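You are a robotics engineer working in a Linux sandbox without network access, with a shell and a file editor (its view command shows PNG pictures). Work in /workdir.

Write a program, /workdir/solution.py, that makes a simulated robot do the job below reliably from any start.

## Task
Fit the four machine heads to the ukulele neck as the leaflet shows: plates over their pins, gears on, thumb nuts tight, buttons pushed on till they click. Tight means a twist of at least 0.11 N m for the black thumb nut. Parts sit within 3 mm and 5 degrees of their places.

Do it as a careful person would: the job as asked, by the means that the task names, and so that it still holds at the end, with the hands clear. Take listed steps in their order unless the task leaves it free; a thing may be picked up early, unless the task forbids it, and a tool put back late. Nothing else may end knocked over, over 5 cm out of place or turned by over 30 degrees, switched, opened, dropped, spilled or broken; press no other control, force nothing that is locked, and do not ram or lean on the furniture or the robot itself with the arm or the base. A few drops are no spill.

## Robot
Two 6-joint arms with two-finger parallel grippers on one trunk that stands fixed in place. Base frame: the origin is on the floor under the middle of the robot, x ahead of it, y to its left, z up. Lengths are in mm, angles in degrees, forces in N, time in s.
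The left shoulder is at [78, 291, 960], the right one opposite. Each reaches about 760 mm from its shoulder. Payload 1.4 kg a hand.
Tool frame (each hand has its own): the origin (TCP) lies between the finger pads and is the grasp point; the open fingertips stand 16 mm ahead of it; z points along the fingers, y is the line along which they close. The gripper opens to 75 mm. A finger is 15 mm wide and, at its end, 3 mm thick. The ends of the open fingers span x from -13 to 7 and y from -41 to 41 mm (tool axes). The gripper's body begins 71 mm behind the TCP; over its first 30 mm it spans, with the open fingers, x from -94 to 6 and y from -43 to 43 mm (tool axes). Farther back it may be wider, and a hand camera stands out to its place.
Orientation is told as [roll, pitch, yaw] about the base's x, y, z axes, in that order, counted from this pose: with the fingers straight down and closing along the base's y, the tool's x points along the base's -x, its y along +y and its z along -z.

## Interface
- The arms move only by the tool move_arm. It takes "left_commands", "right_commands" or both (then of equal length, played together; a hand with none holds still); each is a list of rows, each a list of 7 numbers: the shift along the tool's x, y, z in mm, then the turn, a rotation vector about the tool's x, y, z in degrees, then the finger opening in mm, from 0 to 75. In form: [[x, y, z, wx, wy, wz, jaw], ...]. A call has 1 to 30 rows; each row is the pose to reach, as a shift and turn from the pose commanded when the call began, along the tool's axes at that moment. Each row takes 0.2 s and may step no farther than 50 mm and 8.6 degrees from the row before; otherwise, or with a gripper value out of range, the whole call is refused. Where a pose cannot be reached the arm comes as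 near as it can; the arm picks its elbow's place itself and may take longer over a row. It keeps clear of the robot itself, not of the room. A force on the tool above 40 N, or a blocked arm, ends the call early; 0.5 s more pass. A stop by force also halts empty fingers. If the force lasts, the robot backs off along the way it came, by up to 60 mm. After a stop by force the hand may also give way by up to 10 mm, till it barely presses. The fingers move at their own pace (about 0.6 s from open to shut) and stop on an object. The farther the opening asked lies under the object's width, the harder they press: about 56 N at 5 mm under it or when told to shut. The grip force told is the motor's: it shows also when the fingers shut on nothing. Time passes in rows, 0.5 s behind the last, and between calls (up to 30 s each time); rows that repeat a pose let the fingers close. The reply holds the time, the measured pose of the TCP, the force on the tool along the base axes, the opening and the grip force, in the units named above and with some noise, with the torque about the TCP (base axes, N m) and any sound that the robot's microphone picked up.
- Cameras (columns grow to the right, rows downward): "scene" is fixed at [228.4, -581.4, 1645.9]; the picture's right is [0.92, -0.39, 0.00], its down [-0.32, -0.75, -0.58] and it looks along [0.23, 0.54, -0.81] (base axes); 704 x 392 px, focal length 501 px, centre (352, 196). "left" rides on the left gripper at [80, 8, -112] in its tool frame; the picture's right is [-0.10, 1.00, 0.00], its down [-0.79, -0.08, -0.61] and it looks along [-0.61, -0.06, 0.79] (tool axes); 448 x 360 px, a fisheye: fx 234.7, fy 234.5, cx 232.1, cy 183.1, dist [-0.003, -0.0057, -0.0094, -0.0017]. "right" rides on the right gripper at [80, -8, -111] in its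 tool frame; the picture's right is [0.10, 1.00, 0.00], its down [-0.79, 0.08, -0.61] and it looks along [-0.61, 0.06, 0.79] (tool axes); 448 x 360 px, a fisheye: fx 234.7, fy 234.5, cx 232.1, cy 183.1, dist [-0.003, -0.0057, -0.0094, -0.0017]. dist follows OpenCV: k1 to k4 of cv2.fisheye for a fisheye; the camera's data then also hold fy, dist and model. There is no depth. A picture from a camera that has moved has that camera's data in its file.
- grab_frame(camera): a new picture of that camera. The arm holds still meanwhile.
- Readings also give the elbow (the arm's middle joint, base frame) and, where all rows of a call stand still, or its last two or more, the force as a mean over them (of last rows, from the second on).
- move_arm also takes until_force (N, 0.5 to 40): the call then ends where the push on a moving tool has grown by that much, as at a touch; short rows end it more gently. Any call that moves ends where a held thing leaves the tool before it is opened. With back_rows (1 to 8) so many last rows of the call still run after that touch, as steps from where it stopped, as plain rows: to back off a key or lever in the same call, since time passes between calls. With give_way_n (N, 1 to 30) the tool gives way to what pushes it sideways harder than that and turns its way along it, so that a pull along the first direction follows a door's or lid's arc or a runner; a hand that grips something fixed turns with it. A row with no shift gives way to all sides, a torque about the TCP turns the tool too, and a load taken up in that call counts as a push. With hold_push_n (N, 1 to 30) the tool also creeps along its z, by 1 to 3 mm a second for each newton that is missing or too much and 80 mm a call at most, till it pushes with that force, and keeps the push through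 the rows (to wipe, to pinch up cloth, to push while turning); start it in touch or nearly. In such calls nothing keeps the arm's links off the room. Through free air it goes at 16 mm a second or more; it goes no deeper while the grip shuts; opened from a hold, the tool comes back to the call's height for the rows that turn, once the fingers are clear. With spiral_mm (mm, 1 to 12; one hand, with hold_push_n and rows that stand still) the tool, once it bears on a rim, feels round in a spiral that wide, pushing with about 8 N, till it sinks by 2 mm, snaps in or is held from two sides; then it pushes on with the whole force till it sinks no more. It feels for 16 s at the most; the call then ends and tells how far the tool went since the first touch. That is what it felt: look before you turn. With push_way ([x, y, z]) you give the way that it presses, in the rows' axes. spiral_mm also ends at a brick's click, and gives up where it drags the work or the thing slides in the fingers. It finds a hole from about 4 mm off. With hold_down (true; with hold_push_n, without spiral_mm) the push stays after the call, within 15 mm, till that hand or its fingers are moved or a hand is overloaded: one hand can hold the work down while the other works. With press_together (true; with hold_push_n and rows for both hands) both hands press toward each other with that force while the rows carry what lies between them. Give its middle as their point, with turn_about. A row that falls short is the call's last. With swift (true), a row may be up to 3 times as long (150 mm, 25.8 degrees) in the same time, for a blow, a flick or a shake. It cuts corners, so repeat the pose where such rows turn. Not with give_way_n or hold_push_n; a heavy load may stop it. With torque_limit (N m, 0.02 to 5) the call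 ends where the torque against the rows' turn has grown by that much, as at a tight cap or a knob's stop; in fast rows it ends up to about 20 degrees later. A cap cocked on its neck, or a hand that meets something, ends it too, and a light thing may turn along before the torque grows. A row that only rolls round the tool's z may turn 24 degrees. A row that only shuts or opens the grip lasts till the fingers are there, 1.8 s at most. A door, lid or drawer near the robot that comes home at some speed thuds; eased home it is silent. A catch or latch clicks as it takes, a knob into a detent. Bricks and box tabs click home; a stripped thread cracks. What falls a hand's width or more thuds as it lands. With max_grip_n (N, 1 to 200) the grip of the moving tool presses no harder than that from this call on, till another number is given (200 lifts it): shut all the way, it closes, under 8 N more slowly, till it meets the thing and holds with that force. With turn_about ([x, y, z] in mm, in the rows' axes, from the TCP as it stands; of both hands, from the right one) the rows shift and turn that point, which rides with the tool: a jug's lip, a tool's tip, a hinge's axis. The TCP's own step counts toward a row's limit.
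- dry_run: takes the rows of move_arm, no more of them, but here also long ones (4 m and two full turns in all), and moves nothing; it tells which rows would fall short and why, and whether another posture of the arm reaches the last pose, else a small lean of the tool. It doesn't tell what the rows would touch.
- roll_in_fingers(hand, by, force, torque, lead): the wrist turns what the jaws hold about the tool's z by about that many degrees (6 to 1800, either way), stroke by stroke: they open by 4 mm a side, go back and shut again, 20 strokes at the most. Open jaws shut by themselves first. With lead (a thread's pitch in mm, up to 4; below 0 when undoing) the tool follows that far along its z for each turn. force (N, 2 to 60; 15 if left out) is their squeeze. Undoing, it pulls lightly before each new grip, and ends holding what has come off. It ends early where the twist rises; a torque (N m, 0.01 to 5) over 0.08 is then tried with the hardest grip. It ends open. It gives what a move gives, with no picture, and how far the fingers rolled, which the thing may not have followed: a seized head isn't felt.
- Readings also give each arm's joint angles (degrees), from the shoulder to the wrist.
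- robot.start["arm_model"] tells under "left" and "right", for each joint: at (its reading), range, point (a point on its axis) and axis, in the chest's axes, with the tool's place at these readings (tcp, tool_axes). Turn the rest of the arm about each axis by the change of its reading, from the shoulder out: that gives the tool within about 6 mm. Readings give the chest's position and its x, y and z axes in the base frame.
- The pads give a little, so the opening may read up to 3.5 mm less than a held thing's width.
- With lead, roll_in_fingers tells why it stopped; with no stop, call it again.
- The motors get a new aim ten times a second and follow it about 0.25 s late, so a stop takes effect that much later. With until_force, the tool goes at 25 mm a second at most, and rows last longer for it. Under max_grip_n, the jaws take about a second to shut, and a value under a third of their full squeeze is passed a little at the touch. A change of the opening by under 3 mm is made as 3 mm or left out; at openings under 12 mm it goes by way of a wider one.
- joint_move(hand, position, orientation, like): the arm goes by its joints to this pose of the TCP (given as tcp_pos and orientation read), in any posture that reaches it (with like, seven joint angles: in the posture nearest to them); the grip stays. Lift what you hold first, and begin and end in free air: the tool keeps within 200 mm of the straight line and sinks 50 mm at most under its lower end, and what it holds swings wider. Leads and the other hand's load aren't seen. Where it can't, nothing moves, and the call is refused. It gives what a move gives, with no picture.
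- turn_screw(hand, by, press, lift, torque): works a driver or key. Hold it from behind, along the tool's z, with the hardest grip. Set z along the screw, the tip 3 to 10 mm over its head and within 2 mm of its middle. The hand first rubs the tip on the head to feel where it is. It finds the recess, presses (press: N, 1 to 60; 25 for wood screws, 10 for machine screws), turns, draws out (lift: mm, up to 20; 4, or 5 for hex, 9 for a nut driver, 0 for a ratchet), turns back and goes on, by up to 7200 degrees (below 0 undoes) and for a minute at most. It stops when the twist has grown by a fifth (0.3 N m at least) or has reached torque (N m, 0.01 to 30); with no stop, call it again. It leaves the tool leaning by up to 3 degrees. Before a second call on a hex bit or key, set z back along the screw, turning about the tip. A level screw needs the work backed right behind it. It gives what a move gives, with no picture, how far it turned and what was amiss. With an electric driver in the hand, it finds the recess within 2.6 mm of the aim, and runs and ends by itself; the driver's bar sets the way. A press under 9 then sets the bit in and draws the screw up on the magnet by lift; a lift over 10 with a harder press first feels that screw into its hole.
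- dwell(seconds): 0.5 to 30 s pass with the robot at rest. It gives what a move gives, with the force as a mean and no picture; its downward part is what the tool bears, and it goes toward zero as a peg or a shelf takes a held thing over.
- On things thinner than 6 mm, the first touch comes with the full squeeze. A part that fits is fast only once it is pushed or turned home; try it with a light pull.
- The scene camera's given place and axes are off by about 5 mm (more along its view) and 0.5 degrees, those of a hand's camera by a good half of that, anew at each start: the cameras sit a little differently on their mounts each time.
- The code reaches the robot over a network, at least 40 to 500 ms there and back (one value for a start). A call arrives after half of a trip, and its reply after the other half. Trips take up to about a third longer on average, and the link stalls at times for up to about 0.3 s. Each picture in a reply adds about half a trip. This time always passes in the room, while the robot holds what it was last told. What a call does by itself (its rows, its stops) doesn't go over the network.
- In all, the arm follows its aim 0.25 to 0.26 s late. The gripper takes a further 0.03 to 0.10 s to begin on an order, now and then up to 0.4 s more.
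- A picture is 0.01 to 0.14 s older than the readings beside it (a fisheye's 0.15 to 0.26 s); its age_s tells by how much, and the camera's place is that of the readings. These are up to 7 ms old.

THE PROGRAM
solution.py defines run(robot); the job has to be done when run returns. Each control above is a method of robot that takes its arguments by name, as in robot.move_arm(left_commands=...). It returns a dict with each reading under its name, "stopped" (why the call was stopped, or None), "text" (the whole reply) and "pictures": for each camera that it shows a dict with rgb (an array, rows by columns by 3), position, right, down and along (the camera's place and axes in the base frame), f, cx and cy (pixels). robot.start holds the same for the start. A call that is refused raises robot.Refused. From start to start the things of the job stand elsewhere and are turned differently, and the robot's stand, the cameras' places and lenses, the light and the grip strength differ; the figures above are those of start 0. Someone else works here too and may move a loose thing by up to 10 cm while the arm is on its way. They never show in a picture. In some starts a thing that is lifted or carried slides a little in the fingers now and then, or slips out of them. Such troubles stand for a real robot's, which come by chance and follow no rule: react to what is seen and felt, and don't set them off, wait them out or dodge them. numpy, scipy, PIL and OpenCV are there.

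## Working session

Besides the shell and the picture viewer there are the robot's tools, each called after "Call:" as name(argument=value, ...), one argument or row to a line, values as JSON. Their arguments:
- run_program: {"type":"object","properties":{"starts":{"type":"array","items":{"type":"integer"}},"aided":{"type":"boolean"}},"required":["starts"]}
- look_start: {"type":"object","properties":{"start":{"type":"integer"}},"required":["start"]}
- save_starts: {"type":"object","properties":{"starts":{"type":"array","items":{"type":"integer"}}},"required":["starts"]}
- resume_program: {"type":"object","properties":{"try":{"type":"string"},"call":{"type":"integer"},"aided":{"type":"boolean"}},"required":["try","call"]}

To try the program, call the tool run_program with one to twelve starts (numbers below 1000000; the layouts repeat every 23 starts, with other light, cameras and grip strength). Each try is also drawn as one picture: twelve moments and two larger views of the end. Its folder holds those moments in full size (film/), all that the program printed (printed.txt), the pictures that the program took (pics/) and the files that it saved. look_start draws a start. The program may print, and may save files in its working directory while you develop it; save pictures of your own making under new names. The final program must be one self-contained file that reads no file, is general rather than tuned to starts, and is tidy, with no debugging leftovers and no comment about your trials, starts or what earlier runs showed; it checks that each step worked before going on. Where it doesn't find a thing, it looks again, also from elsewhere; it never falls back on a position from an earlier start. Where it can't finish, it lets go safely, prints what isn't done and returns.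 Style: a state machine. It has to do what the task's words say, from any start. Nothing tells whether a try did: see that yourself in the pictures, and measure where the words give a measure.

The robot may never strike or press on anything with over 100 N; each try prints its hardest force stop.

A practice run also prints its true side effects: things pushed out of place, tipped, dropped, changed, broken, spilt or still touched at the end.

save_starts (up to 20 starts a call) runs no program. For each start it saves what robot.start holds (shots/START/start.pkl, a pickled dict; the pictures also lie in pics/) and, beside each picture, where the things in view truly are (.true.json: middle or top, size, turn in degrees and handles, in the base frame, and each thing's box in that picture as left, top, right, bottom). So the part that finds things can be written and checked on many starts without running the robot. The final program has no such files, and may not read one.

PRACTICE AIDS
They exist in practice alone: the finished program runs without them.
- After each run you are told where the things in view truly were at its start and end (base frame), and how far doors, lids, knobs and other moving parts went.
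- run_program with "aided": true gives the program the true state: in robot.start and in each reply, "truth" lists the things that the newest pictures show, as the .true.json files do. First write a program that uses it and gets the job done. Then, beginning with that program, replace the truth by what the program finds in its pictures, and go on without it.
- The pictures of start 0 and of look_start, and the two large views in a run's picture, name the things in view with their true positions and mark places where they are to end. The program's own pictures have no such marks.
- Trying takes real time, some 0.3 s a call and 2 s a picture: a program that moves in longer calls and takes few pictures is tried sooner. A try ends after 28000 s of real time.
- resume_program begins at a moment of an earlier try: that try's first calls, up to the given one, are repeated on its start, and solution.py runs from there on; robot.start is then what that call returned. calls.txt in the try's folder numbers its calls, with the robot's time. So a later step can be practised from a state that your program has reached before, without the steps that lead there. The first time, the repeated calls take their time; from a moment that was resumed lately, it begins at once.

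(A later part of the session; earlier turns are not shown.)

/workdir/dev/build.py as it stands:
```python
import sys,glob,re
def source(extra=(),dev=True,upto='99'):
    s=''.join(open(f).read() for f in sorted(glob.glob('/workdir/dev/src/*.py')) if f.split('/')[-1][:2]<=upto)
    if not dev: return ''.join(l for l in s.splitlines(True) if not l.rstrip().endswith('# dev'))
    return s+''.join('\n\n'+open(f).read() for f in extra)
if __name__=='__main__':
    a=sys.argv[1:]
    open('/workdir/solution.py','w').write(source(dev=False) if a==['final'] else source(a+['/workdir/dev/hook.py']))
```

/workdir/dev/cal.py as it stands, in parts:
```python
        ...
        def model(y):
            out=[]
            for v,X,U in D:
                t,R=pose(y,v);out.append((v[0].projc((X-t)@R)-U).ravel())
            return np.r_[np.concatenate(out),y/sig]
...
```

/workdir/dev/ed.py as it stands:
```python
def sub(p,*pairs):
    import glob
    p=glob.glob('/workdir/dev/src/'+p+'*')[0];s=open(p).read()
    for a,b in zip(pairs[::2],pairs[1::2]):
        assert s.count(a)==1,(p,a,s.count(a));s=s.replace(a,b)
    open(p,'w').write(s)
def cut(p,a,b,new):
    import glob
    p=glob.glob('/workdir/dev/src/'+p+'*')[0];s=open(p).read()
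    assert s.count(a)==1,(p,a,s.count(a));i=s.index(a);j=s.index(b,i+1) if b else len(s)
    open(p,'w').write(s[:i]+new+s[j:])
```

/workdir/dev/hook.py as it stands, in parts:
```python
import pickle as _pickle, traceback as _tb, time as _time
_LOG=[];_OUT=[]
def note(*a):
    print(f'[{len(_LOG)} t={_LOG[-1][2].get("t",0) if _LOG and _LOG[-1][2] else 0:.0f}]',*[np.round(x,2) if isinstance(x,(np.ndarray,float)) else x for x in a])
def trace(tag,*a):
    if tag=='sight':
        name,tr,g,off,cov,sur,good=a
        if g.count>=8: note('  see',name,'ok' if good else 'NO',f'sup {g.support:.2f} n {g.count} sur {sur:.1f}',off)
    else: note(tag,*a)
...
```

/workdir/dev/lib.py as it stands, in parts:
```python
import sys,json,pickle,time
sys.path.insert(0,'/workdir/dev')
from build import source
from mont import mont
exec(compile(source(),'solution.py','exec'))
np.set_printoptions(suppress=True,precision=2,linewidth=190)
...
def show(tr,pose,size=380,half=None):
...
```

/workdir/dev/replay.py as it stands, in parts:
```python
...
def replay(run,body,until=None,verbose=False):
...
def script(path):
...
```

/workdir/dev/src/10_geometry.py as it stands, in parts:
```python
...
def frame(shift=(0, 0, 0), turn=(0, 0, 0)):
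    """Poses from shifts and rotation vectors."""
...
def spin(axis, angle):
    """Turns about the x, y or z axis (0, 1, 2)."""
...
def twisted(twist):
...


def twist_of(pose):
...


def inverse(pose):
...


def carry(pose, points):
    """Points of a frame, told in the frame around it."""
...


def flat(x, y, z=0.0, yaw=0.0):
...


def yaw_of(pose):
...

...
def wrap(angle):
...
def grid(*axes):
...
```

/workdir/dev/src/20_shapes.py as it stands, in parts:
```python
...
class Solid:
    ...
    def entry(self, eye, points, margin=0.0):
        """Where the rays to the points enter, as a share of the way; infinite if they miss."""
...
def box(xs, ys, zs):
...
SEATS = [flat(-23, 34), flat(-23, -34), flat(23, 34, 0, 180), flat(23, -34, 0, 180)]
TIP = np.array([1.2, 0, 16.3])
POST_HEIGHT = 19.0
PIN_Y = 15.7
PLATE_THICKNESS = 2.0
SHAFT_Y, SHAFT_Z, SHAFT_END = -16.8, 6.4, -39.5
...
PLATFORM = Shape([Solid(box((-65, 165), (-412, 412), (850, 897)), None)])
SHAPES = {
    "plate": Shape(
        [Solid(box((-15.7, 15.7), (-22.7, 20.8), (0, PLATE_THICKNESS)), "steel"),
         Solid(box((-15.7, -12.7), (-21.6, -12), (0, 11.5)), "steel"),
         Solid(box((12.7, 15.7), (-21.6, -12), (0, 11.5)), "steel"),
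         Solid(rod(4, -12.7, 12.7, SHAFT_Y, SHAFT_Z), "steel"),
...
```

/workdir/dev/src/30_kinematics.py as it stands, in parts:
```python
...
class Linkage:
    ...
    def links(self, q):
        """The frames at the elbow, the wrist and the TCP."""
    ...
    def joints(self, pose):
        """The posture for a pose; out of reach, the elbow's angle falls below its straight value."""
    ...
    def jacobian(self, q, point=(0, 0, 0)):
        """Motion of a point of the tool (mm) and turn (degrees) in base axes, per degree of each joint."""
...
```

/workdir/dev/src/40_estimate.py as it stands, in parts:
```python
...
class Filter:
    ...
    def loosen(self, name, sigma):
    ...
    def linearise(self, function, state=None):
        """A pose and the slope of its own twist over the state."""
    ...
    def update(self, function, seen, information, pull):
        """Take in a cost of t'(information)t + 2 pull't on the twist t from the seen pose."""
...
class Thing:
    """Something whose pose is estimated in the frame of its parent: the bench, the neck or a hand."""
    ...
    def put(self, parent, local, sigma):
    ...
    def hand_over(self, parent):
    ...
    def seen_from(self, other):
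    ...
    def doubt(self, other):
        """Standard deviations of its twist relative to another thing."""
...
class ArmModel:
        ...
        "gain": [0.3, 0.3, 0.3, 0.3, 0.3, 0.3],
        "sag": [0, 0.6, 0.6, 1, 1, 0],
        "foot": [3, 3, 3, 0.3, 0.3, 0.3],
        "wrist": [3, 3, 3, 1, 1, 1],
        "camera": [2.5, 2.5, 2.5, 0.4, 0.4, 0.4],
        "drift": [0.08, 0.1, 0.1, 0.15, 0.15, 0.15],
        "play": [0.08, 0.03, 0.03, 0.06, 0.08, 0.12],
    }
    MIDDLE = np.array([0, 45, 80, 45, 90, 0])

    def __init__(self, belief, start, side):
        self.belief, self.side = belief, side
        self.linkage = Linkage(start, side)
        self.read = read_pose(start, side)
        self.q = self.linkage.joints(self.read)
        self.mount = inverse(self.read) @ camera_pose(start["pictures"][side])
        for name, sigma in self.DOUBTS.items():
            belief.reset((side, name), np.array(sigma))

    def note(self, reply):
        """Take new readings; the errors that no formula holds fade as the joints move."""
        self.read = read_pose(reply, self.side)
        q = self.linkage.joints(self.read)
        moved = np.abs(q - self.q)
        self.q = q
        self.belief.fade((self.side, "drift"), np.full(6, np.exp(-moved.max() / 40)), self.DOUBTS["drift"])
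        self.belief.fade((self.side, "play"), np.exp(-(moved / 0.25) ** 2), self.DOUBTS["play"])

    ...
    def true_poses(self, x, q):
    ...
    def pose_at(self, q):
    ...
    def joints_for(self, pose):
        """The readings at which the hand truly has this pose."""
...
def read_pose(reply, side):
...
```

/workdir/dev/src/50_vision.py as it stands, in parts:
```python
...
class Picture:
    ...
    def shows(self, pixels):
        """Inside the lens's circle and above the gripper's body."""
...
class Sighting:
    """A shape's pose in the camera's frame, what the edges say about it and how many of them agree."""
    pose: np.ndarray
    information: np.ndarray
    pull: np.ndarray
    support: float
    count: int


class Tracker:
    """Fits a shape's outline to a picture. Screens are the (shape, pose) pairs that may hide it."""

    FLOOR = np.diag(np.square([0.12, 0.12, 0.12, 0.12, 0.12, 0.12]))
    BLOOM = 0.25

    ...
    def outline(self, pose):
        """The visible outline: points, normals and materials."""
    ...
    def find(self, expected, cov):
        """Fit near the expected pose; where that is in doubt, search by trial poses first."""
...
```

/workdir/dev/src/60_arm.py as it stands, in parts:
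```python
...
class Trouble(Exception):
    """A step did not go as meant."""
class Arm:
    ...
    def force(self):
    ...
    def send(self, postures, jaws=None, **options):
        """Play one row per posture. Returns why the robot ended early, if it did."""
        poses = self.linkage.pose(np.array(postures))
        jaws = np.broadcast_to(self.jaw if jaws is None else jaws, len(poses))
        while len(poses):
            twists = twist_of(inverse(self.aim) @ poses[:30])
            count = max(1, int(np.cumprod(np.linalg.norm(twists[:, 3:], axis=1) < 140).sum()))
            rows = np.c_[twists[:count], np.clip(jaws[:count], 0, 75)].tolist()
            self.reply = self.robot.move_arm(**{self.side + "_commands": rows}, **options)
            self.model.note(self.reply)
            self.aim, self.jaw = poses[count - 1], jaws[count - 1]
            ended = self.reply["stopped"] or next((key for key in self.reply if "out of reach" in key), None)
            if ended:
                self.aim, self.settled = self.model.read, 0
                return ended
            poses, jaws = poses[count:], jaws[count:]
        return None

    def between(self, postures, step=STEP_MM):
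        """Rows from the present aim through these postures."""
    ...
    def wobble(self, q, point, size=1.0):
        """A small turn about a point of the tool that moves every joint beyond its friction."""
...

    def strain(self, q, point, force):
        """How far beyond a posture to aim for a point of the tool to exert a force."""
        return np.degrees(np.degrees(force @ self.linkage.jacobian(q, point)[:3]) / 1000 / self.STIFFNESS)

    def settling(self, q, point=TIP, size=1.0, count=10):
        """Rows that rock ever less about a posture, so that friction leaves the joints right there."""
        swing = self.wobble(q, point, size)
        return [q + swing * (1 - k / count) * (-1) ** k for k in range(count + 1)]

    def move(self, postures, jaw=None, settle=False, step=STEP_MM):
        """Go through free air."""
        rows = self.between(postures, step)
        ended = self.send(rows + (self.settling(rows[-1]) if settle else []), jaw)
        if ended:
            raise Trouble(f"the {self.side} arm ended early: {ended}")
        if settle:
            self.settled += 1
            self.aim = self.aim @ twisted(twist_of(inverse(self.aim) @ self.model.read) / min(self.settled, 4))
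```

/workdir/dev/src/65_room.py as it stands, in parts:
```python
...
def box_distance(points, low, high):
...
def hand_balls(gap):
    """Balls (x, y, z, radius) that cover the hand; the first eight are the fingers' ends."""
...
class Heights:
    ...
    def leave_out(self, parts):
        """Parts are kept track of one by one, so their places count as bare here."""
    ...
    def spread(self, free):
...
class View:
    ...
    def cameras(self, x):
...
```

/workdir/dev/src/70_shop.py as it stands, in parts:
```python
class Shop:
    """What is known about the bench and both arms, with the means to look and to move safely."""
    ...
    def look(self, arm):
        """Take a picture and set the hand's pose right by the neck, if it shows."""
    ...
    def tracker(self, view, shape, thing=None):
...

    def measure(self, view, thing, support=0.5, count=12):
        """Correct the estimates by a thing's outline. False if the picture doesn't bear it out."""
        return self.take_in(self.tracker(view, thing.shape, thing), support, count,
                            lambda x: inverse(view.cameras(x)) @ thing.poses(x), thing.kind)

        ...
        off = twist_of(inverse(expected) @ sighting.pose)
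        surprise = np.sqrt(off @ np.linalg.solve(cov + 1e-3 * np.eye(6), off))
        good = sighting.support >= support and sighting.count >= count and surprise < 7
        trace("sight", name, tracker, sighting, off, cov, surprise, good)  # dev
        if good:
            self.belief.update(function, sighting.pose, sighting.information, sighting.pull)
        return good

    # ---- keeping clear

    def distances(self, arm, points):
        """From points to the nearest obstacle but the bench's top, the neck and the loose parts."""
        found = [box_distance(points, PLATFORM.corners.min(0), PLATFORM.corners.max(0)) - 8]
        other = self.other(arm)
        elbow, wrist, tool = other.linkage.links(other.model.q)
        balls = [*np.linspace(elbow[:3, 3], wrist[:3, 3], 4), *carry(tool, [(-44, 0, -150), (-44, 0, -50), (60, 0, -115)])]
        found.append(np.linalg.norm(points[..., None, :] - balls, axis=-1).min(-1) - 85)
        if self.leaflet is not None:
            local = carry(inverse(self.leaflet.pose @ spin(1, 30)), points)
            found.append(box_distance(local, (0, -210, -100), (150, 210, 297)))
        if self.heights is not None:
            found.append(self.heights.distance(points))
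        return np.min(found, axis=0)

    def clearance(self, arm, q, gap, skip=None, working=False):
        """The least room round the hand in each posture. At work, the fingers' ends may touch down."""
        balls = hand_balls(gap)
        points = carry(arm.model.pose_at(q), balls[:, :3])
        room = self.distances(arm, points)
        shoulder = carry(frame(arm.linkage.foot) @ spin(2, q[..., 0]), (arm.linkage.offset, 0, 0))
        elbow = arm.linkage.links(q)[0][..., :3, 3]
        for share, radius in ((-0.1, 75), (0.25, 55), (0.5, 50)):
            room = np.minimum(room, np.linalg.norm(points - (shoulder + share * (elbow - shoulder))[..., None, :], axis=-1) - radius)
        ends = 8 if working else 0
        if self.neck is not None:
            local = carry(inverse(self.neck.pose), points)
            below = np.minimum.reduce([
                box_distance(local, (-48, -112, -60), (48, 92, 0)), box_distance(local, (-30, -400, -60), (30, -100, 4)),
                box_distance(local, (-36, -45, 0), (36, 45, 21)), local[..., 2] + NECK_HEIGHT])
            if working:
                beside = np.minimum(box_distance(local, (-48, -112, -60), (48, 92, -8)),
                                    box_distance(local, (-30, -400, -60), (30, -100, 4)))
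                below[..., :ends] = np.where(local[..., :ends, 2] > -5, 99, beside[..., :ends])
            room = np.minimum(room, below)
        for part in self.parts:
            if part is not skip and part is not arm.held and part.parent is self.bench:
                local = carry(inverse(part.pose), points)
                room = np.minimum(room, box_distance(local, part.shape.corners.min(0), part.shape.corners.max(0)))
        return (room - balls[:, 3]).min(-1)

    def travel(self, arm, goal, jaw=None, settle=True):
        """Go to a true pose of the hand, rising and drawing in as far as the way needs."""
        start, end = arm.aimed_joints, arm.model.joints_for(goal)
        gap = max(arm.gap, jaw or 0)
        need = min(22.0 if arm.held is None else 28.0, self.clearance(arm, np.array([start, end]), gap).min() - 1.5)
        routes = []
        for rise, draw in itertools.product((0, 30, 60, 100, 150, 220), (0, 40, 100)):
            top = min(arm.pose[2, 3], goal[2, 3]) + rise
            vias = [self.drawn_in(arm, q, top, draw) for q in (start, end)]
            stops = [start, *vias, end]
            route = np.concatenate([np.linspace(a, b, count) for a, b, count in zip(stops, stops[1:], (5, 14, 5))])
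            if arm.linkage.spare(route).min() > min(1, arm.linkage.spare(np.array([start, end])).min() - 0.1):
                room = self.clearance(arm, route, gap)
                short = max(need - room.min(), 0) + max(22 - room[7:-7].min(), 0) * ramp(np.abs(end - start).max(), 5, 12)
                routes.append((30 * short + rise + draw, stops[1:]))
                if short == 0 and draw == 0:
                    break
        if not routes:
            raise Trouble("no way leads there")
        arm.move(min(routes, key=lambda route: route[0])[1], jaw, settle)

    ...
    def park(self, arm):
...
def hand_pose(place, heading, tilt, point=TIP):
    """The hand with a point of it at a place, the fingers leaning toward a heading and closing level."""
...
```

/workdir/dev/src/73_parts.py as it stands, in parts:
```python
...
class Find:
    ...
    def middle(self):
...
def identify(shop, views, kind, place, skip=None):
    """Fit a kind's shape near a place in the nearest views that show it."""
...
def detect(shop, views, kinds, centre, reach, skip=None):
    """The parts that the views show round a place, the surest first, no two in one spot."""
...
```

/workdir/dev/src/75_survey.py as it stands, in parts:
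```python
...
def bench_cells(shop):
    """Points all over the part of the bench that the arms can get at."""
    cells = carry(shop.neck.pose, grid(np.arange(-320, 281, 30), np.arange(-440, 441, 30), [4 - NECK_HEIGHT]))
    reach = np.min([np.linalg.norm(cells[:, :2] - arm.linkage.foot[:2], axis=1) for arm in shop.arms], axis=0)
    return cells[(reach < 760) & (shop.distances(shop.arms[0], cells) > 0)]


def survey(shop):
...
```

```bash
cd /workdir
python3 - <<'E'
import sys; sys.path.insert(0,'dev')
from ed import *
s=open('dev/hook.py').read()
s=s.replace("""    print(f'[{len(_LOG)} t=""","""    print(f'[{len(_LOG)} t=""").replace("for x in a])\ndef trace","for x in a],file=_NOTES,flush=True)\ndef trace").replace("_LOG=[];_OUT=[]","_LOG=[];_NOTES=open('notes.txt','w')").replace("'\\n'*70+","")
open('dev/hook.py','w').write(s)
sub('20','TIP = np.array([1.2, 0, 16.3])\n','TIP = np.array([1.2, 0, 16.3])\nTOES = np.array([[6.7, 0, 17.6], [-4, 0, 17.6]])\n')
sub('40','''    def note(self, reply):
        """Take new readings; the errors that no formula holds fade as the joints move."""
        self.read = read_pose(reply, self.side)
        q = self.linkage.joints(self.read)
''','''    def note(self, reply, aim):
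        """Take new readings. Links bend under a load; errors that no formula holds fade as the joints move."""
        self.read = read_pose(reply, self.side)
        q = self.linkage.joints(self.read)
        self.lag = self.linkage.joints(aim) - q
        q = q - self.BENDING * (self.lag - np.clip(self.lag, -0.4, 0.4))
''','''    MIDDLE = np.array([0, 45, 80, 45, 90, 0])
''','''    MIDDLE = np.array([0, 45, 80, 45, 90, 0])
    BENDING = 0.055
''','''        self.q = self.linkage.joints(self.read)
        self.mount''','''        self.q, self.lag = self.linkage.joints(self.read), np.zeros(6)
        self.mount''')
cut('60','            self.model.note(self.reply)','            poses, jaws = poses[count:]','''            ended = self.reply["stopped"] or next((key for key in self.reply if "out of reach" in key), None)
            self.aim, self.jaw = read_pose(self.reply, self.side) if ended else poses[count - 1], jaws[count - 1]
            self.model.note(self.reply, self.aim)
            if ended:
                self.settled = 0
                return ended
''')
cut('60','    def strain(self','    def settling','''    def strain(self, q, point, force, torque=(0, 0, 0)):
        """How far beyond a posture to aim for a point of the tool to exert a force and a torque (N m)."""
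        load = np.r_[np.degrees(force) / 1000, torque] @ self.linkage.jacobian(q, point)
        return np.degrees(load / self.STIFFNESS) * (1 + self.model.BENDING)

''')
cut('60','    def move(self',None,'''    def play(self, rows, jaws=None, **options):
        ended = self.send(rows, jaws, **options)
        if ended:
            raise Trouble(f"the {self.side} arm ended early: {ended}")

    def move(self, postures, jaw=None, settle=False, step=STEP_MM):
        """Go through free air."""
        rows = self.between(postures, step)
        self.play(rows + (self.settling(rows[-1]) if settle else []), jaw)
        if settle:
            self.settled += 1
            self.aim = self.aim @ twisted(twist_of(inverse(self.aim) @ self.model.read) / min(self.settled, 4))

    def glide(self, goal, point=TIP, force=(0, 0, 0), size=0.9, step=3):
        """Go a short way to a true pose, rocking about a point to keep friction off, and press there."""
        q = self.model.joints_for(goal)
        swing = self.wobble(q, point, size)
        rows = self.between([q], step)
        if np.any(force):
            rows += list(q + np.outer((0, 0, 0.3, 0.6, 1), self.strain(q, point, force)))
        rocked = [row + swing * (-1) ** (len(rows) - k) for k, row in enumerate(rows)]
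        self.play(rocked + self.settling(rows[-1], point, size, 8))

    def set_jaw(self, *openings):
        self.play([self.aimed_joints] * len(openings), openings)
''')
cut('70','    def measure(self','    # ---- keeping clear','''    def measure(self, view, thing, support=0.5, count=12, slack=None):
        """Correct the estimates by a thing's outline. False if the picture doesn't bear it out.

        The slack tells how far the thing may have shifted since it was last seen."""
        return self.take_in(self.tracker(view, thing.shape, thing), thing, support, count, slack,
                            lambda x: inverse(view.cameras(x)) @ thing.poses(x))

    def measure_fingers(self, view):
        return self.take_in(Tracker(view.picture, view.fingers, []), None, 0.6, 40, None,
                            lambda x: inverse(view.cameras(x)) @ view.model.true_poses(x, view.q))

    def take_in(self, tracker, thing, support, count, slack, function):
        expected, slope = self.belief.linearise(function)
        cov = slope @ self.belief.cov @ slope.T
        sighting, shifted = tracker.find(expected, cov), False
        if slack is not None:
            wide = cov + np.diag(np.square(slack))
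            other = tracker.find(expected, wide)
            shifted = other.support > sighting.support + 0.12 or (
                other.support > sighting.support - 0.03 and other.misfit(expected, wide) + 8 < other.misfit(expected, cov))
            if shifted:
                sighting, cov = other, wide
        off = twist_of(inverse(expected) @ sighting.pose)
        surprise = np.sqrt(off @ np.linalg.solve(cov + 1e-3 * np.eye(6), off))
        good = sighting.support >= support and sighting.count >= count and surprise < 7
        trace("sight", (thing.kind if thing else "fingers") + "*" * bool(shifted), tracker, sighting, off, cov, surprise, good)  # dev
        if good:
            if shifted:
                self.belief.loosen(thing, slack)
            self.belief.update(function, sighting.pose, sighting.information, sighting.pull)
        return good

    def note_touch(self, thing, point, base, level):
        """A point of a hand or of what it holds rests at a level of the bench's or the neck's frame."""
        def place(x):
            return frame(carry(inverse(base.poses(x)) @ thing.poses(x), point))

        seen = place(self.belief.mean)
        trace("touch", seen[2, 3] - level)  # dev
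        seen[2, 3] = level
        self.belief.update(place, seen, np.diag([0, 0, 1 / 0.4 ** 2, 0, 0, 0]), np.zeros(6))

''')
sub('50','''    support: float
    count: int
''','''    support: float
    count: int

    def misfit(self, expected, cov):
        """How badly the edges go with an expected pose: minus twice the log of their likelihood."""
        off = twist_of(inverse(self.pose) @ expected)
        slope, growth = self.information @ off + self.pull, np.eye(6) + self.information @ cov
        return off @ (slope + self.pull) - slope @ cov @ np.linalg.solve(growth, slope) + np.linalg.slogdet(growth)[1]
''')
sub('70','''    def distances(self, arm, points):
        """From points to the nearest obstacle but the bench's top, the neck and the loose parts."""
        found = [box_distance(points, PLATFORM.corners.min(0), PLATFORM.corners.max(0)) - 8]
        other = self.other(arm)
        elbow, wrist, tool = other.linkage.links(other.model.q)
        balls = [*np.linspace(elbow[:3, 3], wrist[:3, 3], 4), *carry(tool, [(-44, 0, -150), (-44, 0, -50), (60, 0, -115)])]
        found.append(np.linalg.norm(points[..., None, :] - balls, axis=-1).min(-1) - 85)
''','''    def distances(self, points):
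        """From points to the nearest obstacle but the arms, the bench's top, the neck and the loose parts."""
        found = [box_distance(points, PLATFORM.corners.min(0), PLATFORM.corners.max(0)) - 8]
''','''        balls = hand_balls(gap)
        points = carry(arm.model.pose_at(q), balls[:, :3])
        room = self.distances(arm, points)
''','''        balls = hand_balls(gap)
        if arm.held is not None and not working:
            load = carry(arm.held.seen_from(arm.model), box(*zip(arm.held.shape.corners.min(0), arm.held.shape.corners.max(0))))
            balls = np.vstack([balls, np.c_[load, np.zeros(8)]])
        points = carry(arm.model.pose_at(q), balls[:, :3])
        room = self.distances(points)
        if not working:
            other = self.other(arm)
            elbow, wrist, tool = other.linkage.links(other.model.q)
            for ball in (*np.linspace(elbow[:3, 3], wrist[:3, 3], 4), *carry(tool, [(-44, 0, -150), (-44, 0, -50), (60, 0, -115)])):
                room = np.minimum(room, np.linalg.norm(points - ball, axis=-1) - 85)
''','need = min(22.0 if arm.held is None else 28.0, self','need = min(22.0, self')
sub('75','shop.distances(shop.arms[0], cells)','shop.distances(cells)')
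E
cat > dev/src/80_grasp.py <<'E'


# ------------------------------------------------------------------------------------- grasps

@dataclass(frozen=True)
class Kind:
    """How a kind of part is held, and where it ends in the frame of its seat."""
    name: str
    pinch: tuple  # where the pads take it, and the height of their lowest corner
    width: float
    opening: float
    is_round: bool
    home: tuple
    entry: tuple  # from its home to where the fitting begins


KINDS = {
    "plate": Kind("machine head plate", (0, SHAFT_Y, PLATE_THICKNESS), 8, 18, False, (0, 0, 0), (0, 0, 24)),
    "gear": Kind("brass gear", (0, 0, 2), 24, 38, True, (0, 0, PLATE_THICKNESS), (0, 0, 22)),
    "nut": Kind("thumb nut", (0, 0, 2), 18, 32, True, (0, 0, PLATE_THICKNESS + 8), (0, 0, 14)),
    "button": Kind("tuning button", (-1, 0, 0), 27.5, 41, False, (-43.5, SHAFT_Y, SHAFT_Z - 4.5), (-15, 0, 0)),
}
TILTS = np.arange(-30, 46, 5.0)
HEADINGS = np.arange(0, 360, 15.0)
HOVER = 35


def raised(pose, height):
    return frame((0, 0, height)) @ pose


def grip_pose(place, heading, tilt):
    """The hand with its pads over a place and their lowest corner at its height."""
    pinch = np.stack(np.broadcast_arrays(np.interp(tilt, (0, 45), (-0.8, 2)), 0, 12), -1)
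    pose = hand_pose(place, heading, tilt, pinch)
    pose[..., 2, 3] += np.asarray(place)[..., 2] - carry(pose, TOES)[..., 2].min(-1)
    return pose


@dataclass
class Grasp:
    """An arm, with the hand's heading told from the part's x axis, and its tilt."""
    arm: Arm
    turn: float
    tilt: float

    def pose(self, kind, pose):
        return grip_pose(carry(pose, KINDS[kind].pinch), yaw_of(pose) + self.turn, self.tilt)


def awkwardness(shop, arm, ways, opening, skip=None):
    """What speaks against each way, a list of the hand's poses; infinite where it can't be taken."""
    q = arm.model.joints_for(np.array(ways))
    spare = arm.linkage.spare(q).min(0)
    cost = np.full(spare.shape, np.inf)
    fit = spare > 1.5
    if fit.any():
        room = shop.clearance(arm, q[:, fit], opening, skip, working=True).min(0)
        cost[fit] = np.where(room > 1, 20 / np.clip(room, 1, 15) + 20 / np.minimum(spare[fit], 25), np.inf)
    return cost


def grasp_costs(shop, kind, poses, turns, skip=None, entry=(0, 0, 0)):
    """The costs of holding a part at these poses, over arm, pose, turn and tilt."""
    places = carry(poses, KINDS[kind].pinch)[:, None, None]
    hands = grip_pose(places, (yaw_of(poses)[:, None] + turns)[..., None], TILTS)
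    before = frame(poses[:, :3, :3] @ np.array(entry, float))[:, None, None] @ hands
    ways = [hands, raised(before, HOVER if entry[2] == 0 else 10)] + [before] * bool(entry[0])
    taste = np.abs(TILTS - 8) / 12
    return np.array([awkwardness(shop, arm, ways, KINDS[kind].opening, skip) + taste for arm in shop.arms])


def free_spots(shop, part):
    """Bare places on the bench, well apart, where a part can be set down."""
    heights = shop.heights
    room = heights.spread(heights.bare).ravel()
    for other in shop.parts:
        if other is not part and other.parent is shop.bench:
            room = np.minimum(room, np.linalg.norm(heights.cells - other.middle[:2], axis=1) - other.shape.radius)
    local = carry(inverse(shop.neck.pose), np.c_[heights.cells, np.zeros(len(room))])
    room = np.minimum(room, box_distance(local[:, :2], (-48, -400), (48, 92)) - 10)
    reach = np.array([np.linalg.norm(heights.cells - arm.linkage.foot[:2], axis=1) for arm in shop.arms])
    merit = np.minimum(room, part.shape.radius + 25) - 0.08 * np.abs(reach - 390).min(0) - 0.03 * reach.max(0)
    merit[room < part.shape.radius + 6] = -np.inf
    spots = []
    while len(spots) < 10 and np.isfinite(merit.max()):
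        spots.append(heights.cells[merit.argmax()])
        merit[np.linalg.norm(heights.cells - spots[-1], axis=1) < 55] = -np.inf
    return np.array(spots).reshape(-1, 2)


@dataclass
class Plan:
    """How to take a part, and the level pose to bring it to: its home, or a stop on the bench."""
    grasp: Grasp
    goal: np.ndarray
    direct: bool
    cost: float


def plan_move(shop, part, home, stops=True):
    """The cheapest grasp that gets a part home, if need be by setting it down and taking it anew."""
    kind = KINDS[part.kind]
    turns = HEADINGS if kind.is_round else np.array([0.0, 180.0])

    def by_hold(costs):
        """A round part is held alike from every heading."""
        return costs.min(2, keepdims=True) if kind.is_round else costs

    taking = grasp_costs(shop, part.kind, part.pose[None], turns, part)
    fitting = grasp_costs(shop, part.kind, home[None], turns, part, kind.entry)
    goals, ending, onward = home[None], fitting, np.zeros(1)
    if stops and np.isfinite(taking.min()) and (taking + by_hold(fitting)).min() > 16:
        spots = free_spots(shop, part)
        options = grid(np.arange(len(spots)), [0] if kind.is_round else HEADINGS)
        centres = np.c_[spots[options[:, 0].astype(int)], np.full(len(options), shop.bench.pose[2, 3])]
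        poses = frame(centres) @ spin(2, options[:, 1]) @ flat(*-part.shape.middle[:2])
        resting = grasp_costs(shop, part.kind, poses, turns, part)
        holds, rest = by_hold(resting), by_hold(fitting)
        for _ in range(2):
            after = (holds + rest).min((0, 2, 3)) + 4
            rest = np.minimum(rest, (holds + after[:, None, None]).min(1, keepdims=True, initial=np.inf))
        goals, ending, onward = np.concatenate([goals, poses]), np.concatenate([fitting, resting], 1), np.append(0, after)
    total = taking + by_hold(ending) + onward[:, None, None]
    side, goal, turn, tilt = np.unravel_index(total.argmin(), total.shape)
    swivel = turns[ending[side, goal, :, tilt].argmin()] - turns[turn] if kind.is_round else 0
    return Plan(Grasp(shop.arms[side], turns[turn], TILTS[tilt]), goals[goal] @ spin(2, swivel), goal == 0, total.min())
E
cat > dev/src/85_skills.py <<'E'


# ------------------------------------------------------------------------------------- skills

DOWN = np.array([0.0, 0.0, -1.0])
ON_BENCH = np.array([3, 3, 0, 0, 0, 8.0])
IN_HAND = np.array([2.5, 1, 2.5, 3, 8, 5.0])


class Missing(Trouble):
    """A part is not where it was last seen."""


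def slack_of(part, slack):
    """A round part's turn about its own axis doesn't show."""
    return slack * (1, 1, 1, 1, 1, not KINDS[part.kind].is_round)


def lay(shop, part, pose, doubt):
    """From now on the part lies flat on the bench near this pose."""
    local = inverse(shop.bench.pose) @ pose
    part.put(shop.bench, flat(*local[:2, 3], 0, yaw_of(local)), slack_of(part, ON_BENCH * doubt))


def hand_for(arm, pose):
    """The hand's pose that gives its part this pose."""
    return pose @ inverse(arm.held.seen_from(arm.model))


def touch_down(shop, arm, pose, level):
    """Lower the fingers' ends on to something at a level over the bench, and learn the hand's height."""
    toe = TOES[carry(pose, TOES)[:, 2].argmin()]
    for _ in range(3):
        arm.glide(pose, toe, 2.5 * DOWN)
        if arm.model.pose_at(arm.aimed_joints)[2, 3] < arm.pose[2, 3] - 1.5 or arm.force[2] > 1.5:
            break
        pose = raised(pose, -3)
    above = carry(arm.pose, toe)[2] - shop.bench.pose[2, 3] - level
    if above > 4.5:
        raise Trouble("the fingers came down on top of something")
    shop.note_touch(arm.model, toe, shop.bench, level)


def pick(shop, part, grasp):
    arm, kind = grasp.arm, KINDS[part.kind]
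    arm.move([arm.model.joints_for(raised(grasp.pose(part.kind, part.pose), 15 - kind.pinch[2]))], kind.opening, settle=True)
    if not shop.measure(shop.look(arm), part, slack=slack_of(part, ON_BENCH)):
        raise Missing(f"the {kind.name} has gone")
    level = kind.pinch[2] * (part.kind == "plate")
    touch_down(shop, arm, raised(grasp.pose(part.kind, part.pose), level - kind.pinch[2]), level)
    arm.glide(grasp.pose(part.kind, part.pose))
    note("pick off", twist_of(inverse(grasp.pose(part.kind, part.pose)) @ arm.pose))  # dev
    arm.set_jaw(kind.width + 4, kind.width - 1, 0, 0, 0)
    note("gap", arm.gap, arm.reply[arm.side + "_finger_force"])  # dev
    if not -4 < arm.gap - kind.width < 2.5:
        raise Missing(f"the fingers did not close on the {kind.name}")
    take_over(arm, part, grasp.turn)
    arm.move([arm.model.joints_for(raised(arm.pose, HOVER))], step=12)


def take_over(arm, part, turn):
    """The part is in the fingers: they have centred it and turned it square."""
    kind, hand = KINDS[part.kind], arm.pose
    pinch = carry(part.pose, kind.pinch)
    pinch -= hand[:3, 1] * ((pinch - hand[:3, 3]) @ hand[:3, 1])
    heading = np.degrees(np.arctan2(-hand[0, 1], hand[1, 1]))
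    pose = flat(*pinch, heading - (0 if kind.is_round else turn)) @ frame(-np.array(kind.pinch))
    part.put(arm.model, inverse(hand) @ pose, slack_of(part, np.array([0.7, 0.4, 0.4, 0.8, 0.8, 1.5])))
    arm.held = part


def check_hold(shop, arm):
    """Look at the held part, and at the neck if it shows."""
    part = arm.held
    if arm.gap < KINDS[part.kind].width - 5:
        raise Missing(f"the {KINDS[part.kind].name} has slipped out")
    view = shop.look(arm)
    return shop.measure(view, part, 0.4, 10, slack_of(part, IN_HAND)) and view.anchored


def let_go(shop, arm, parent, opening):
    part, arm.held = arm.held, None
    part.hand_over(parent)
    q = arm.model.q
    arm.play([q] * 5, [arm.jaw, arm.jaw, opening, opening, opening])
    arm.glide(raised(arm.pose, 18), step=6)


def set_down(shop, arm, goal):
    """Lay the held part on the bench."""
    part = arm.held
    shop.travel(arm, hand_for(arm, raised(goal, 25)))
    check_hold(shop, arm)
    arm.glide(hand_for(arm, goal), carry(part.seen_from(arm.model), KINDS[part.kind].pinch), 3 * DOWN, step=4)
    note("set down at", part.seen_from(shop.bench)[2, 3], arm.force)  # dev
    let_go(shop, arm, shop.bench, KINDS[part.kind].opening)
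    lay(shop, part, part.pose, 0.5)


def offset(shop, part, home):
    """The part's twist from its home, which is told in the neck's frame."""
    return twist_of(inverse(home) @ part.seen_from(shop.neck))


def line_up(shop, arm, goal, point):
    """Bring the held part to a pose in the neck's frame, looking and correcting."""
    for attempt in range(4):
        seen = check_hold(shop, arm)
        off = offset(shop, arm.held, goal)
        note("line up", seen, off, arm.held.doubt(shop.neck))  # dev
        if seen and attempt and np.linalg.norm(off[:3]) < 0.9:
            return
        arm.glide(hand_for(arm, shop.neck.pose @ goal), carry(arm.held.seen_from(arm.model), point))


def lower(shop, arm, home, height, force=0):
    """Lower the held part along its post to a height over its home. Returns its twist from its home."""
    point = arm.held.seen_from(arm.model)[:3, 3]
    arm.glide(hand_for(arm, shop.neck.pose @ raised(home, height)), point, force * DOWN)
    note("lower", height, force, offset(shop, arm.held, home), arm.force)  # dev
    return offset(shop, arm.held, home)
E
cat > dev/x_fit.py <<'E'
def stock(shop):
    for f in detect(shop,shop.survey,SHAPES,shop.neck.pose[:3,3],480):
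        if f.support>.55:
            p=Thing(shop.belief,f.kind,SHAPES[f.kind],shop.bench,np.eye(4),np.zeros(6));lay(shop,p,f.pose,1);shop.parts.append(p);p.support=f.support
    shop.heights.leave_out(shop.parts)
def fetch(shop,kind,seat):
    K=KINDS[kind];home=SEATS[seat]@frame(K.home)
    c=sorted([p for p in shop.parts if p.kind==kind and p.parent is shop.bench],key=lambda p:-p.support)[:3]
    part=min(c,key=lambda p:plan_move(shop,p,shop.neck.pose@home,False).cost)
    while True:
        P=plan_move(shop,part,shop.neck.pose@home);arm=P.grasp.arm
        note('PLAN',kind,seat,part.middle,arm.side,P.grasp.turn,P.grasp.tilt,P.direct,P.cost,P.goal[:3,3],yaw_of(P.goal))
        shop.park(shop.other(arm))
        shop.travel(arm,raised(P.grasp.pose(kind,part.pose),HOVER),K.opening);v=shop.look(arm)
        if kind=='button':
            f=identify(shop,[v],kind,part.middle,part);note('button yaw',yaw_of(part.pose),yaw_of(f.pose),f.support)
            big=abs(wrap(yaw_of(f.pose)-yaw_of(part.pose)))>20;lay(shop,part,f.pose,.5)
            if big: continue
        shop.measure(v,part,slack=slack_of(part,ON_BENCH))
        pick(shop,part,P.grasp)
        goal=P.goal@spin(2,P.grasp.turn*K.is_round)
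        if P.direct: break
        set_down(shop,arm,goal)
    home=home@spin(2,wrap(yaw_of(goal)-yaw_of(shop.neck.pose@home)))
    shop.travel(arm,hand_for(arm,raised(shop.neck.pose@home@frame(K.entry),12)))
    return arm,part,home
def after(shop,arm,part,home):
    v=shop.look(arm);part.put(shop.neck,home,slack_of(part,np.array([.4,.4,.3,.5,.5,1.5])))
    ok=shop.measure(v,part,slack=slack_of(part,np.array([2,2,5,5,5,5.])));note('AFTER',part.kind,ok,offset(shop,part,home))
def run(robot):
    shop=Shop(robot);survey(shop);stock(shop)
    for seat in (0,1,2):
        arm,part,home=fetch(shop,'plate',seat)
        line_up(shop,arm,raised(home,23),(0,0,0))
        lower(shop,arm,home,14);check_hold(shop,arm);lower(shop,arm,home,5);check_hold(shop,arm);lower(shop,arm,home,0,4);check_hold(shop,arm)
        note('end',offset(shop,part,home));let_go(shop,arm,shop.neck,14);after(shop,arm,part,home)
    for seat in (0,1):
        arm,part,home=fetch(shop,'gear',seat)
        line_up(shop,arm,raised(home,21),(0,0,0))
        lower(shop,arm,home,12);check_hold(shop,arm);lower(shop,arm,home,6,3);check_hold(shop,arm)
        note('end',offset(shop,part,home));let_go(shop,arm,shop.neck,34);after(shop,arm,part,home)
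    arm,part,home=fetch(shop,'nut',0)
    line_up(shop,arm,raised(home,12),(0,0,0))
    lower(shop,arm,home,7,3);check_hold(shop,arm)
    note('end',offset(shop,part,home));let_go(shop,arm,shop.neck,28);after(shop,arm,part,raised(home,7))
E
python3 dev/build.py dev/x_fit.py && cat > dev/t4.py <<'E'
from replay import *
script('dev/x_fit.py')
r,T=replay('013_start16',lambda r:survey(Shop(r)));shop=r.shop;t=time.time();lib.stock(shop);print(time.time()-t)
for p in shop.parts:
  for seat in (0,2):
    t=time.time();P=plan_move(shop,p,shop.neck.pose@SEATS[seat]@frame(KINDS[p.kind].home))
    print(p.kind,seat,p.middle.round(),P.grasp.arm.side,P.grasp.turn,P.grasp.tilt,P.direct,round(P.cost,1),P.goal[:2,3].round(),yaw_of(P.goal).round(),round(time.time()-t,1))
E
python3 dev/t4.py
```

```text
24.681739807128906
nut 0 [390. 143. 739.] left 0.0 10.0 True 4.6 [425.  -8.] -1.0 0.1
nut 2 [390. 143. 739.] left 0.0 15.0 True 5.4 [471.  -9.] -61.0 0.1
button 0 [301. -19. 739.] right 0.0 0.0 True 5.9 [381. -24.] -1.0 0.0
button 2 [301. -19. 739.] left 0.0 0.0 False 17.3 [306.  42.] 45.0 1.4
button 0 [245.  83. 739.] right 0.0 -15.0 True 17.0 [381. -24.] -1.0 1.3
button 2 [245.  83. 739.] right 180.0 30.0 True 8.9 [515.   8.] 179.0 0.0
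button 0 [277. -74. 739.] right 0.0 -10.0 True 10.5 [381. -24.] -1.0 0.0
button 2 [277. -74. 739.] left 180.0 5.0 False 19.2 [267.  30.] 90.0 1.3
nut 0 [522. 161. 739.] left 0.0 10.0 True 4.6 [425.  -8.] -1.0 0.1
nut 2 [522. 161. 739.] left 0.0 15.0 True 5.4 [471.  -9.] -61.0 0.1
gear 0 [ 250. -149.  738.] left 255.0 10.0 True 4.6 [425.  -8.] 104.0 0.1
gear 2 [ 250. -149.  738.] right 75.0 10.0 True 5.0 [471.  -9.] 14.0 0.1
gear 0 [668. 144. 738.] left 0.0 40.0 True 9.9 [425.  -8.] -76.0 0.1
gear 2 [668. 144. 738.] left 0.0 40.0 True 9.9 [471.  -9.] -106.0 0.1
button 0 [265. 140. 739.] left 0.0 -5.0 True 10.6 [381. -24.] -1.0 0.0
button 2 [265. 140. 739.] left 180.0 25.0 True 15.9 [515.   8.] 179.0 0.0
nut 0 [323.  99. 739.] left 0.0 10.0 True 4.6 [425.  -8.] -1.0 0.1
nut 2 [323.  99. 739.] right 0.0 10.0 True 5.0 [471.  -9.] 89.0 0.1
nut 0 [ 386. -235.  739.] right 0.0 35.0 True 9.1 [425.  -8.] -1.0 0.1
nut 2 [ 386. -235.  739.] right 0.0 35.0 True 9.1 [471.  -9.] -31.0 0.1
gear 0 [316. 181. 738.] left 15.0 10.0 True 4.6 [425.  -8.] -16.0 0.1
gear 2 [316. 181. 738.] left 30.0 15.0 True 5.5 [471.  -9.] -46.0 0.1
plate 0 [364. -51. 740.] right 0.0 40.0 True 12.1 [425.  -8.] -1.0 0.0
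plate 2 [364. -51. 740.] left 180.0 10.0 True 16.6 [471.  -9.] 179.0 1.0
plate 0 [ 325. -130.  740.] right 0.0 10.0 True 4.8 [425.  -8.] -1.0 0.0
plate 2 [ 325. -130.  740.] right 0.0 10.0 False 13.8 [248.  30.] 75.0 1.1
plate 0 [ 321. -342.  740.] right 0.0 10.0 True 4.8 [425.  -8.] -1.0 0.0
plate 2 [ 321. -342.  740.] right 0.0 10.0 False 13.8 [248.  30.] 75.0 1.0
plate 0 [ 267. -258.  740.] right 0.0 0.0 True 9.3 [425.  -8.] -1.0 0.0
plate 2 [ 267. -258.  740.] right 0.0 -5.0 False 15.6 [251.  29.] 60.0 1.1
```

Call:
run_program(
  starts=[16],
)

```text
start 16: the program ran to its end; ended at 574 s after 210 calls; force stops 0; side effects: none; picture: runs/015_start16/film.png
truly, at the start (base frame, mm): machine head middle [363.0, -50.0, 746.0], turned -76.0 degrees; brass gear middle [251.0, -148.0, 744.0], turned -23.0 degrees; machine head middle [326.0, -129.0, 746.0], turned -92.0 degrees; brass gear middle [362.0, 30.0, 744.0], turned 28.0 degrees; machine head middle [269.0, -256.0, 746.0], turned -70.0 degrees; machine head middle [323.0, -339.0, 746.0], turned -66.0 degrees; brass gear middle [314.0, 179.0, 744.0], turned -84.0 degrees; black thumb nut middle [520.0, 162.0, 745.0], turned -112.0 degrees; tuning button middle [264.0, 141.0, 744.0], turned -50.0 degrees; black thumb nut middle [387.0, 144.0, 745.0], turned -149.0 degrees; tuning button middle [246.0, 82.0, 744.0], turned -130.0 degrees; black thumb nut middle [387.0, -232.0, 745.0], turned -15.0 degrees; tuning button middle [299.0, -19.0, 744.0], turned -92.0 degrees; black thumb nut middle [320.0, 100.0, 745.0], turned 127.0 degrees; tuning button middle [277.0, -73.0, 744.0], turned -84.0 degrees; lamp jewel middle [302.0, 230.0, 751.0], turned -90.0 degrees
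truly, at the end (base frame, mm): machine head middle [480.0, -5.0, 797.0], turned 90.0 degrees; brass gear middle [422.0, -6.0, 797.0], turned 79.0 degrees; machine head middle [410.0, -76.0, 797.0], turned -88.0 degrees; brass gear middle [362.0, 30.0, 744.0], turned 28.0 degrees; machine head middle [269.0, -256.0, 746.0], turned -70.0 degrees; brass gear middle [671.0, 148.0, 744.0], turned -24.0 degrees; machine head middle [410.0, -8.0, 797.0], turned -89.0 degrees; brass gear middle [422.0, -74.0, 797.0], turned -158.0 degrees; black thumb nut middle [520.0, 162.0, 745.0], turned -112.0 degrees; tuning button middle [264.0, 141.0, 744.0], turned -50.0 degrees; black thumb nut middle [422.0, -6.0, 812.0], turned -157.0 degrees; tuning button middle [246.0, 82.0, 744.0], turned -130.0 degrees; black thumb nut middle [387.0, -232.0, 745.0], turned -15.0 degrees; tuning button middle [299.0, -19.0, 744.0], turned -92.0 degrees; black thumb nut middle [320.0, 100.0, 745.0], turned 127.0 degrees; tuning button middle [277.0, -73.0, 744.0], turned -84.0 degrees
cpu 39
```

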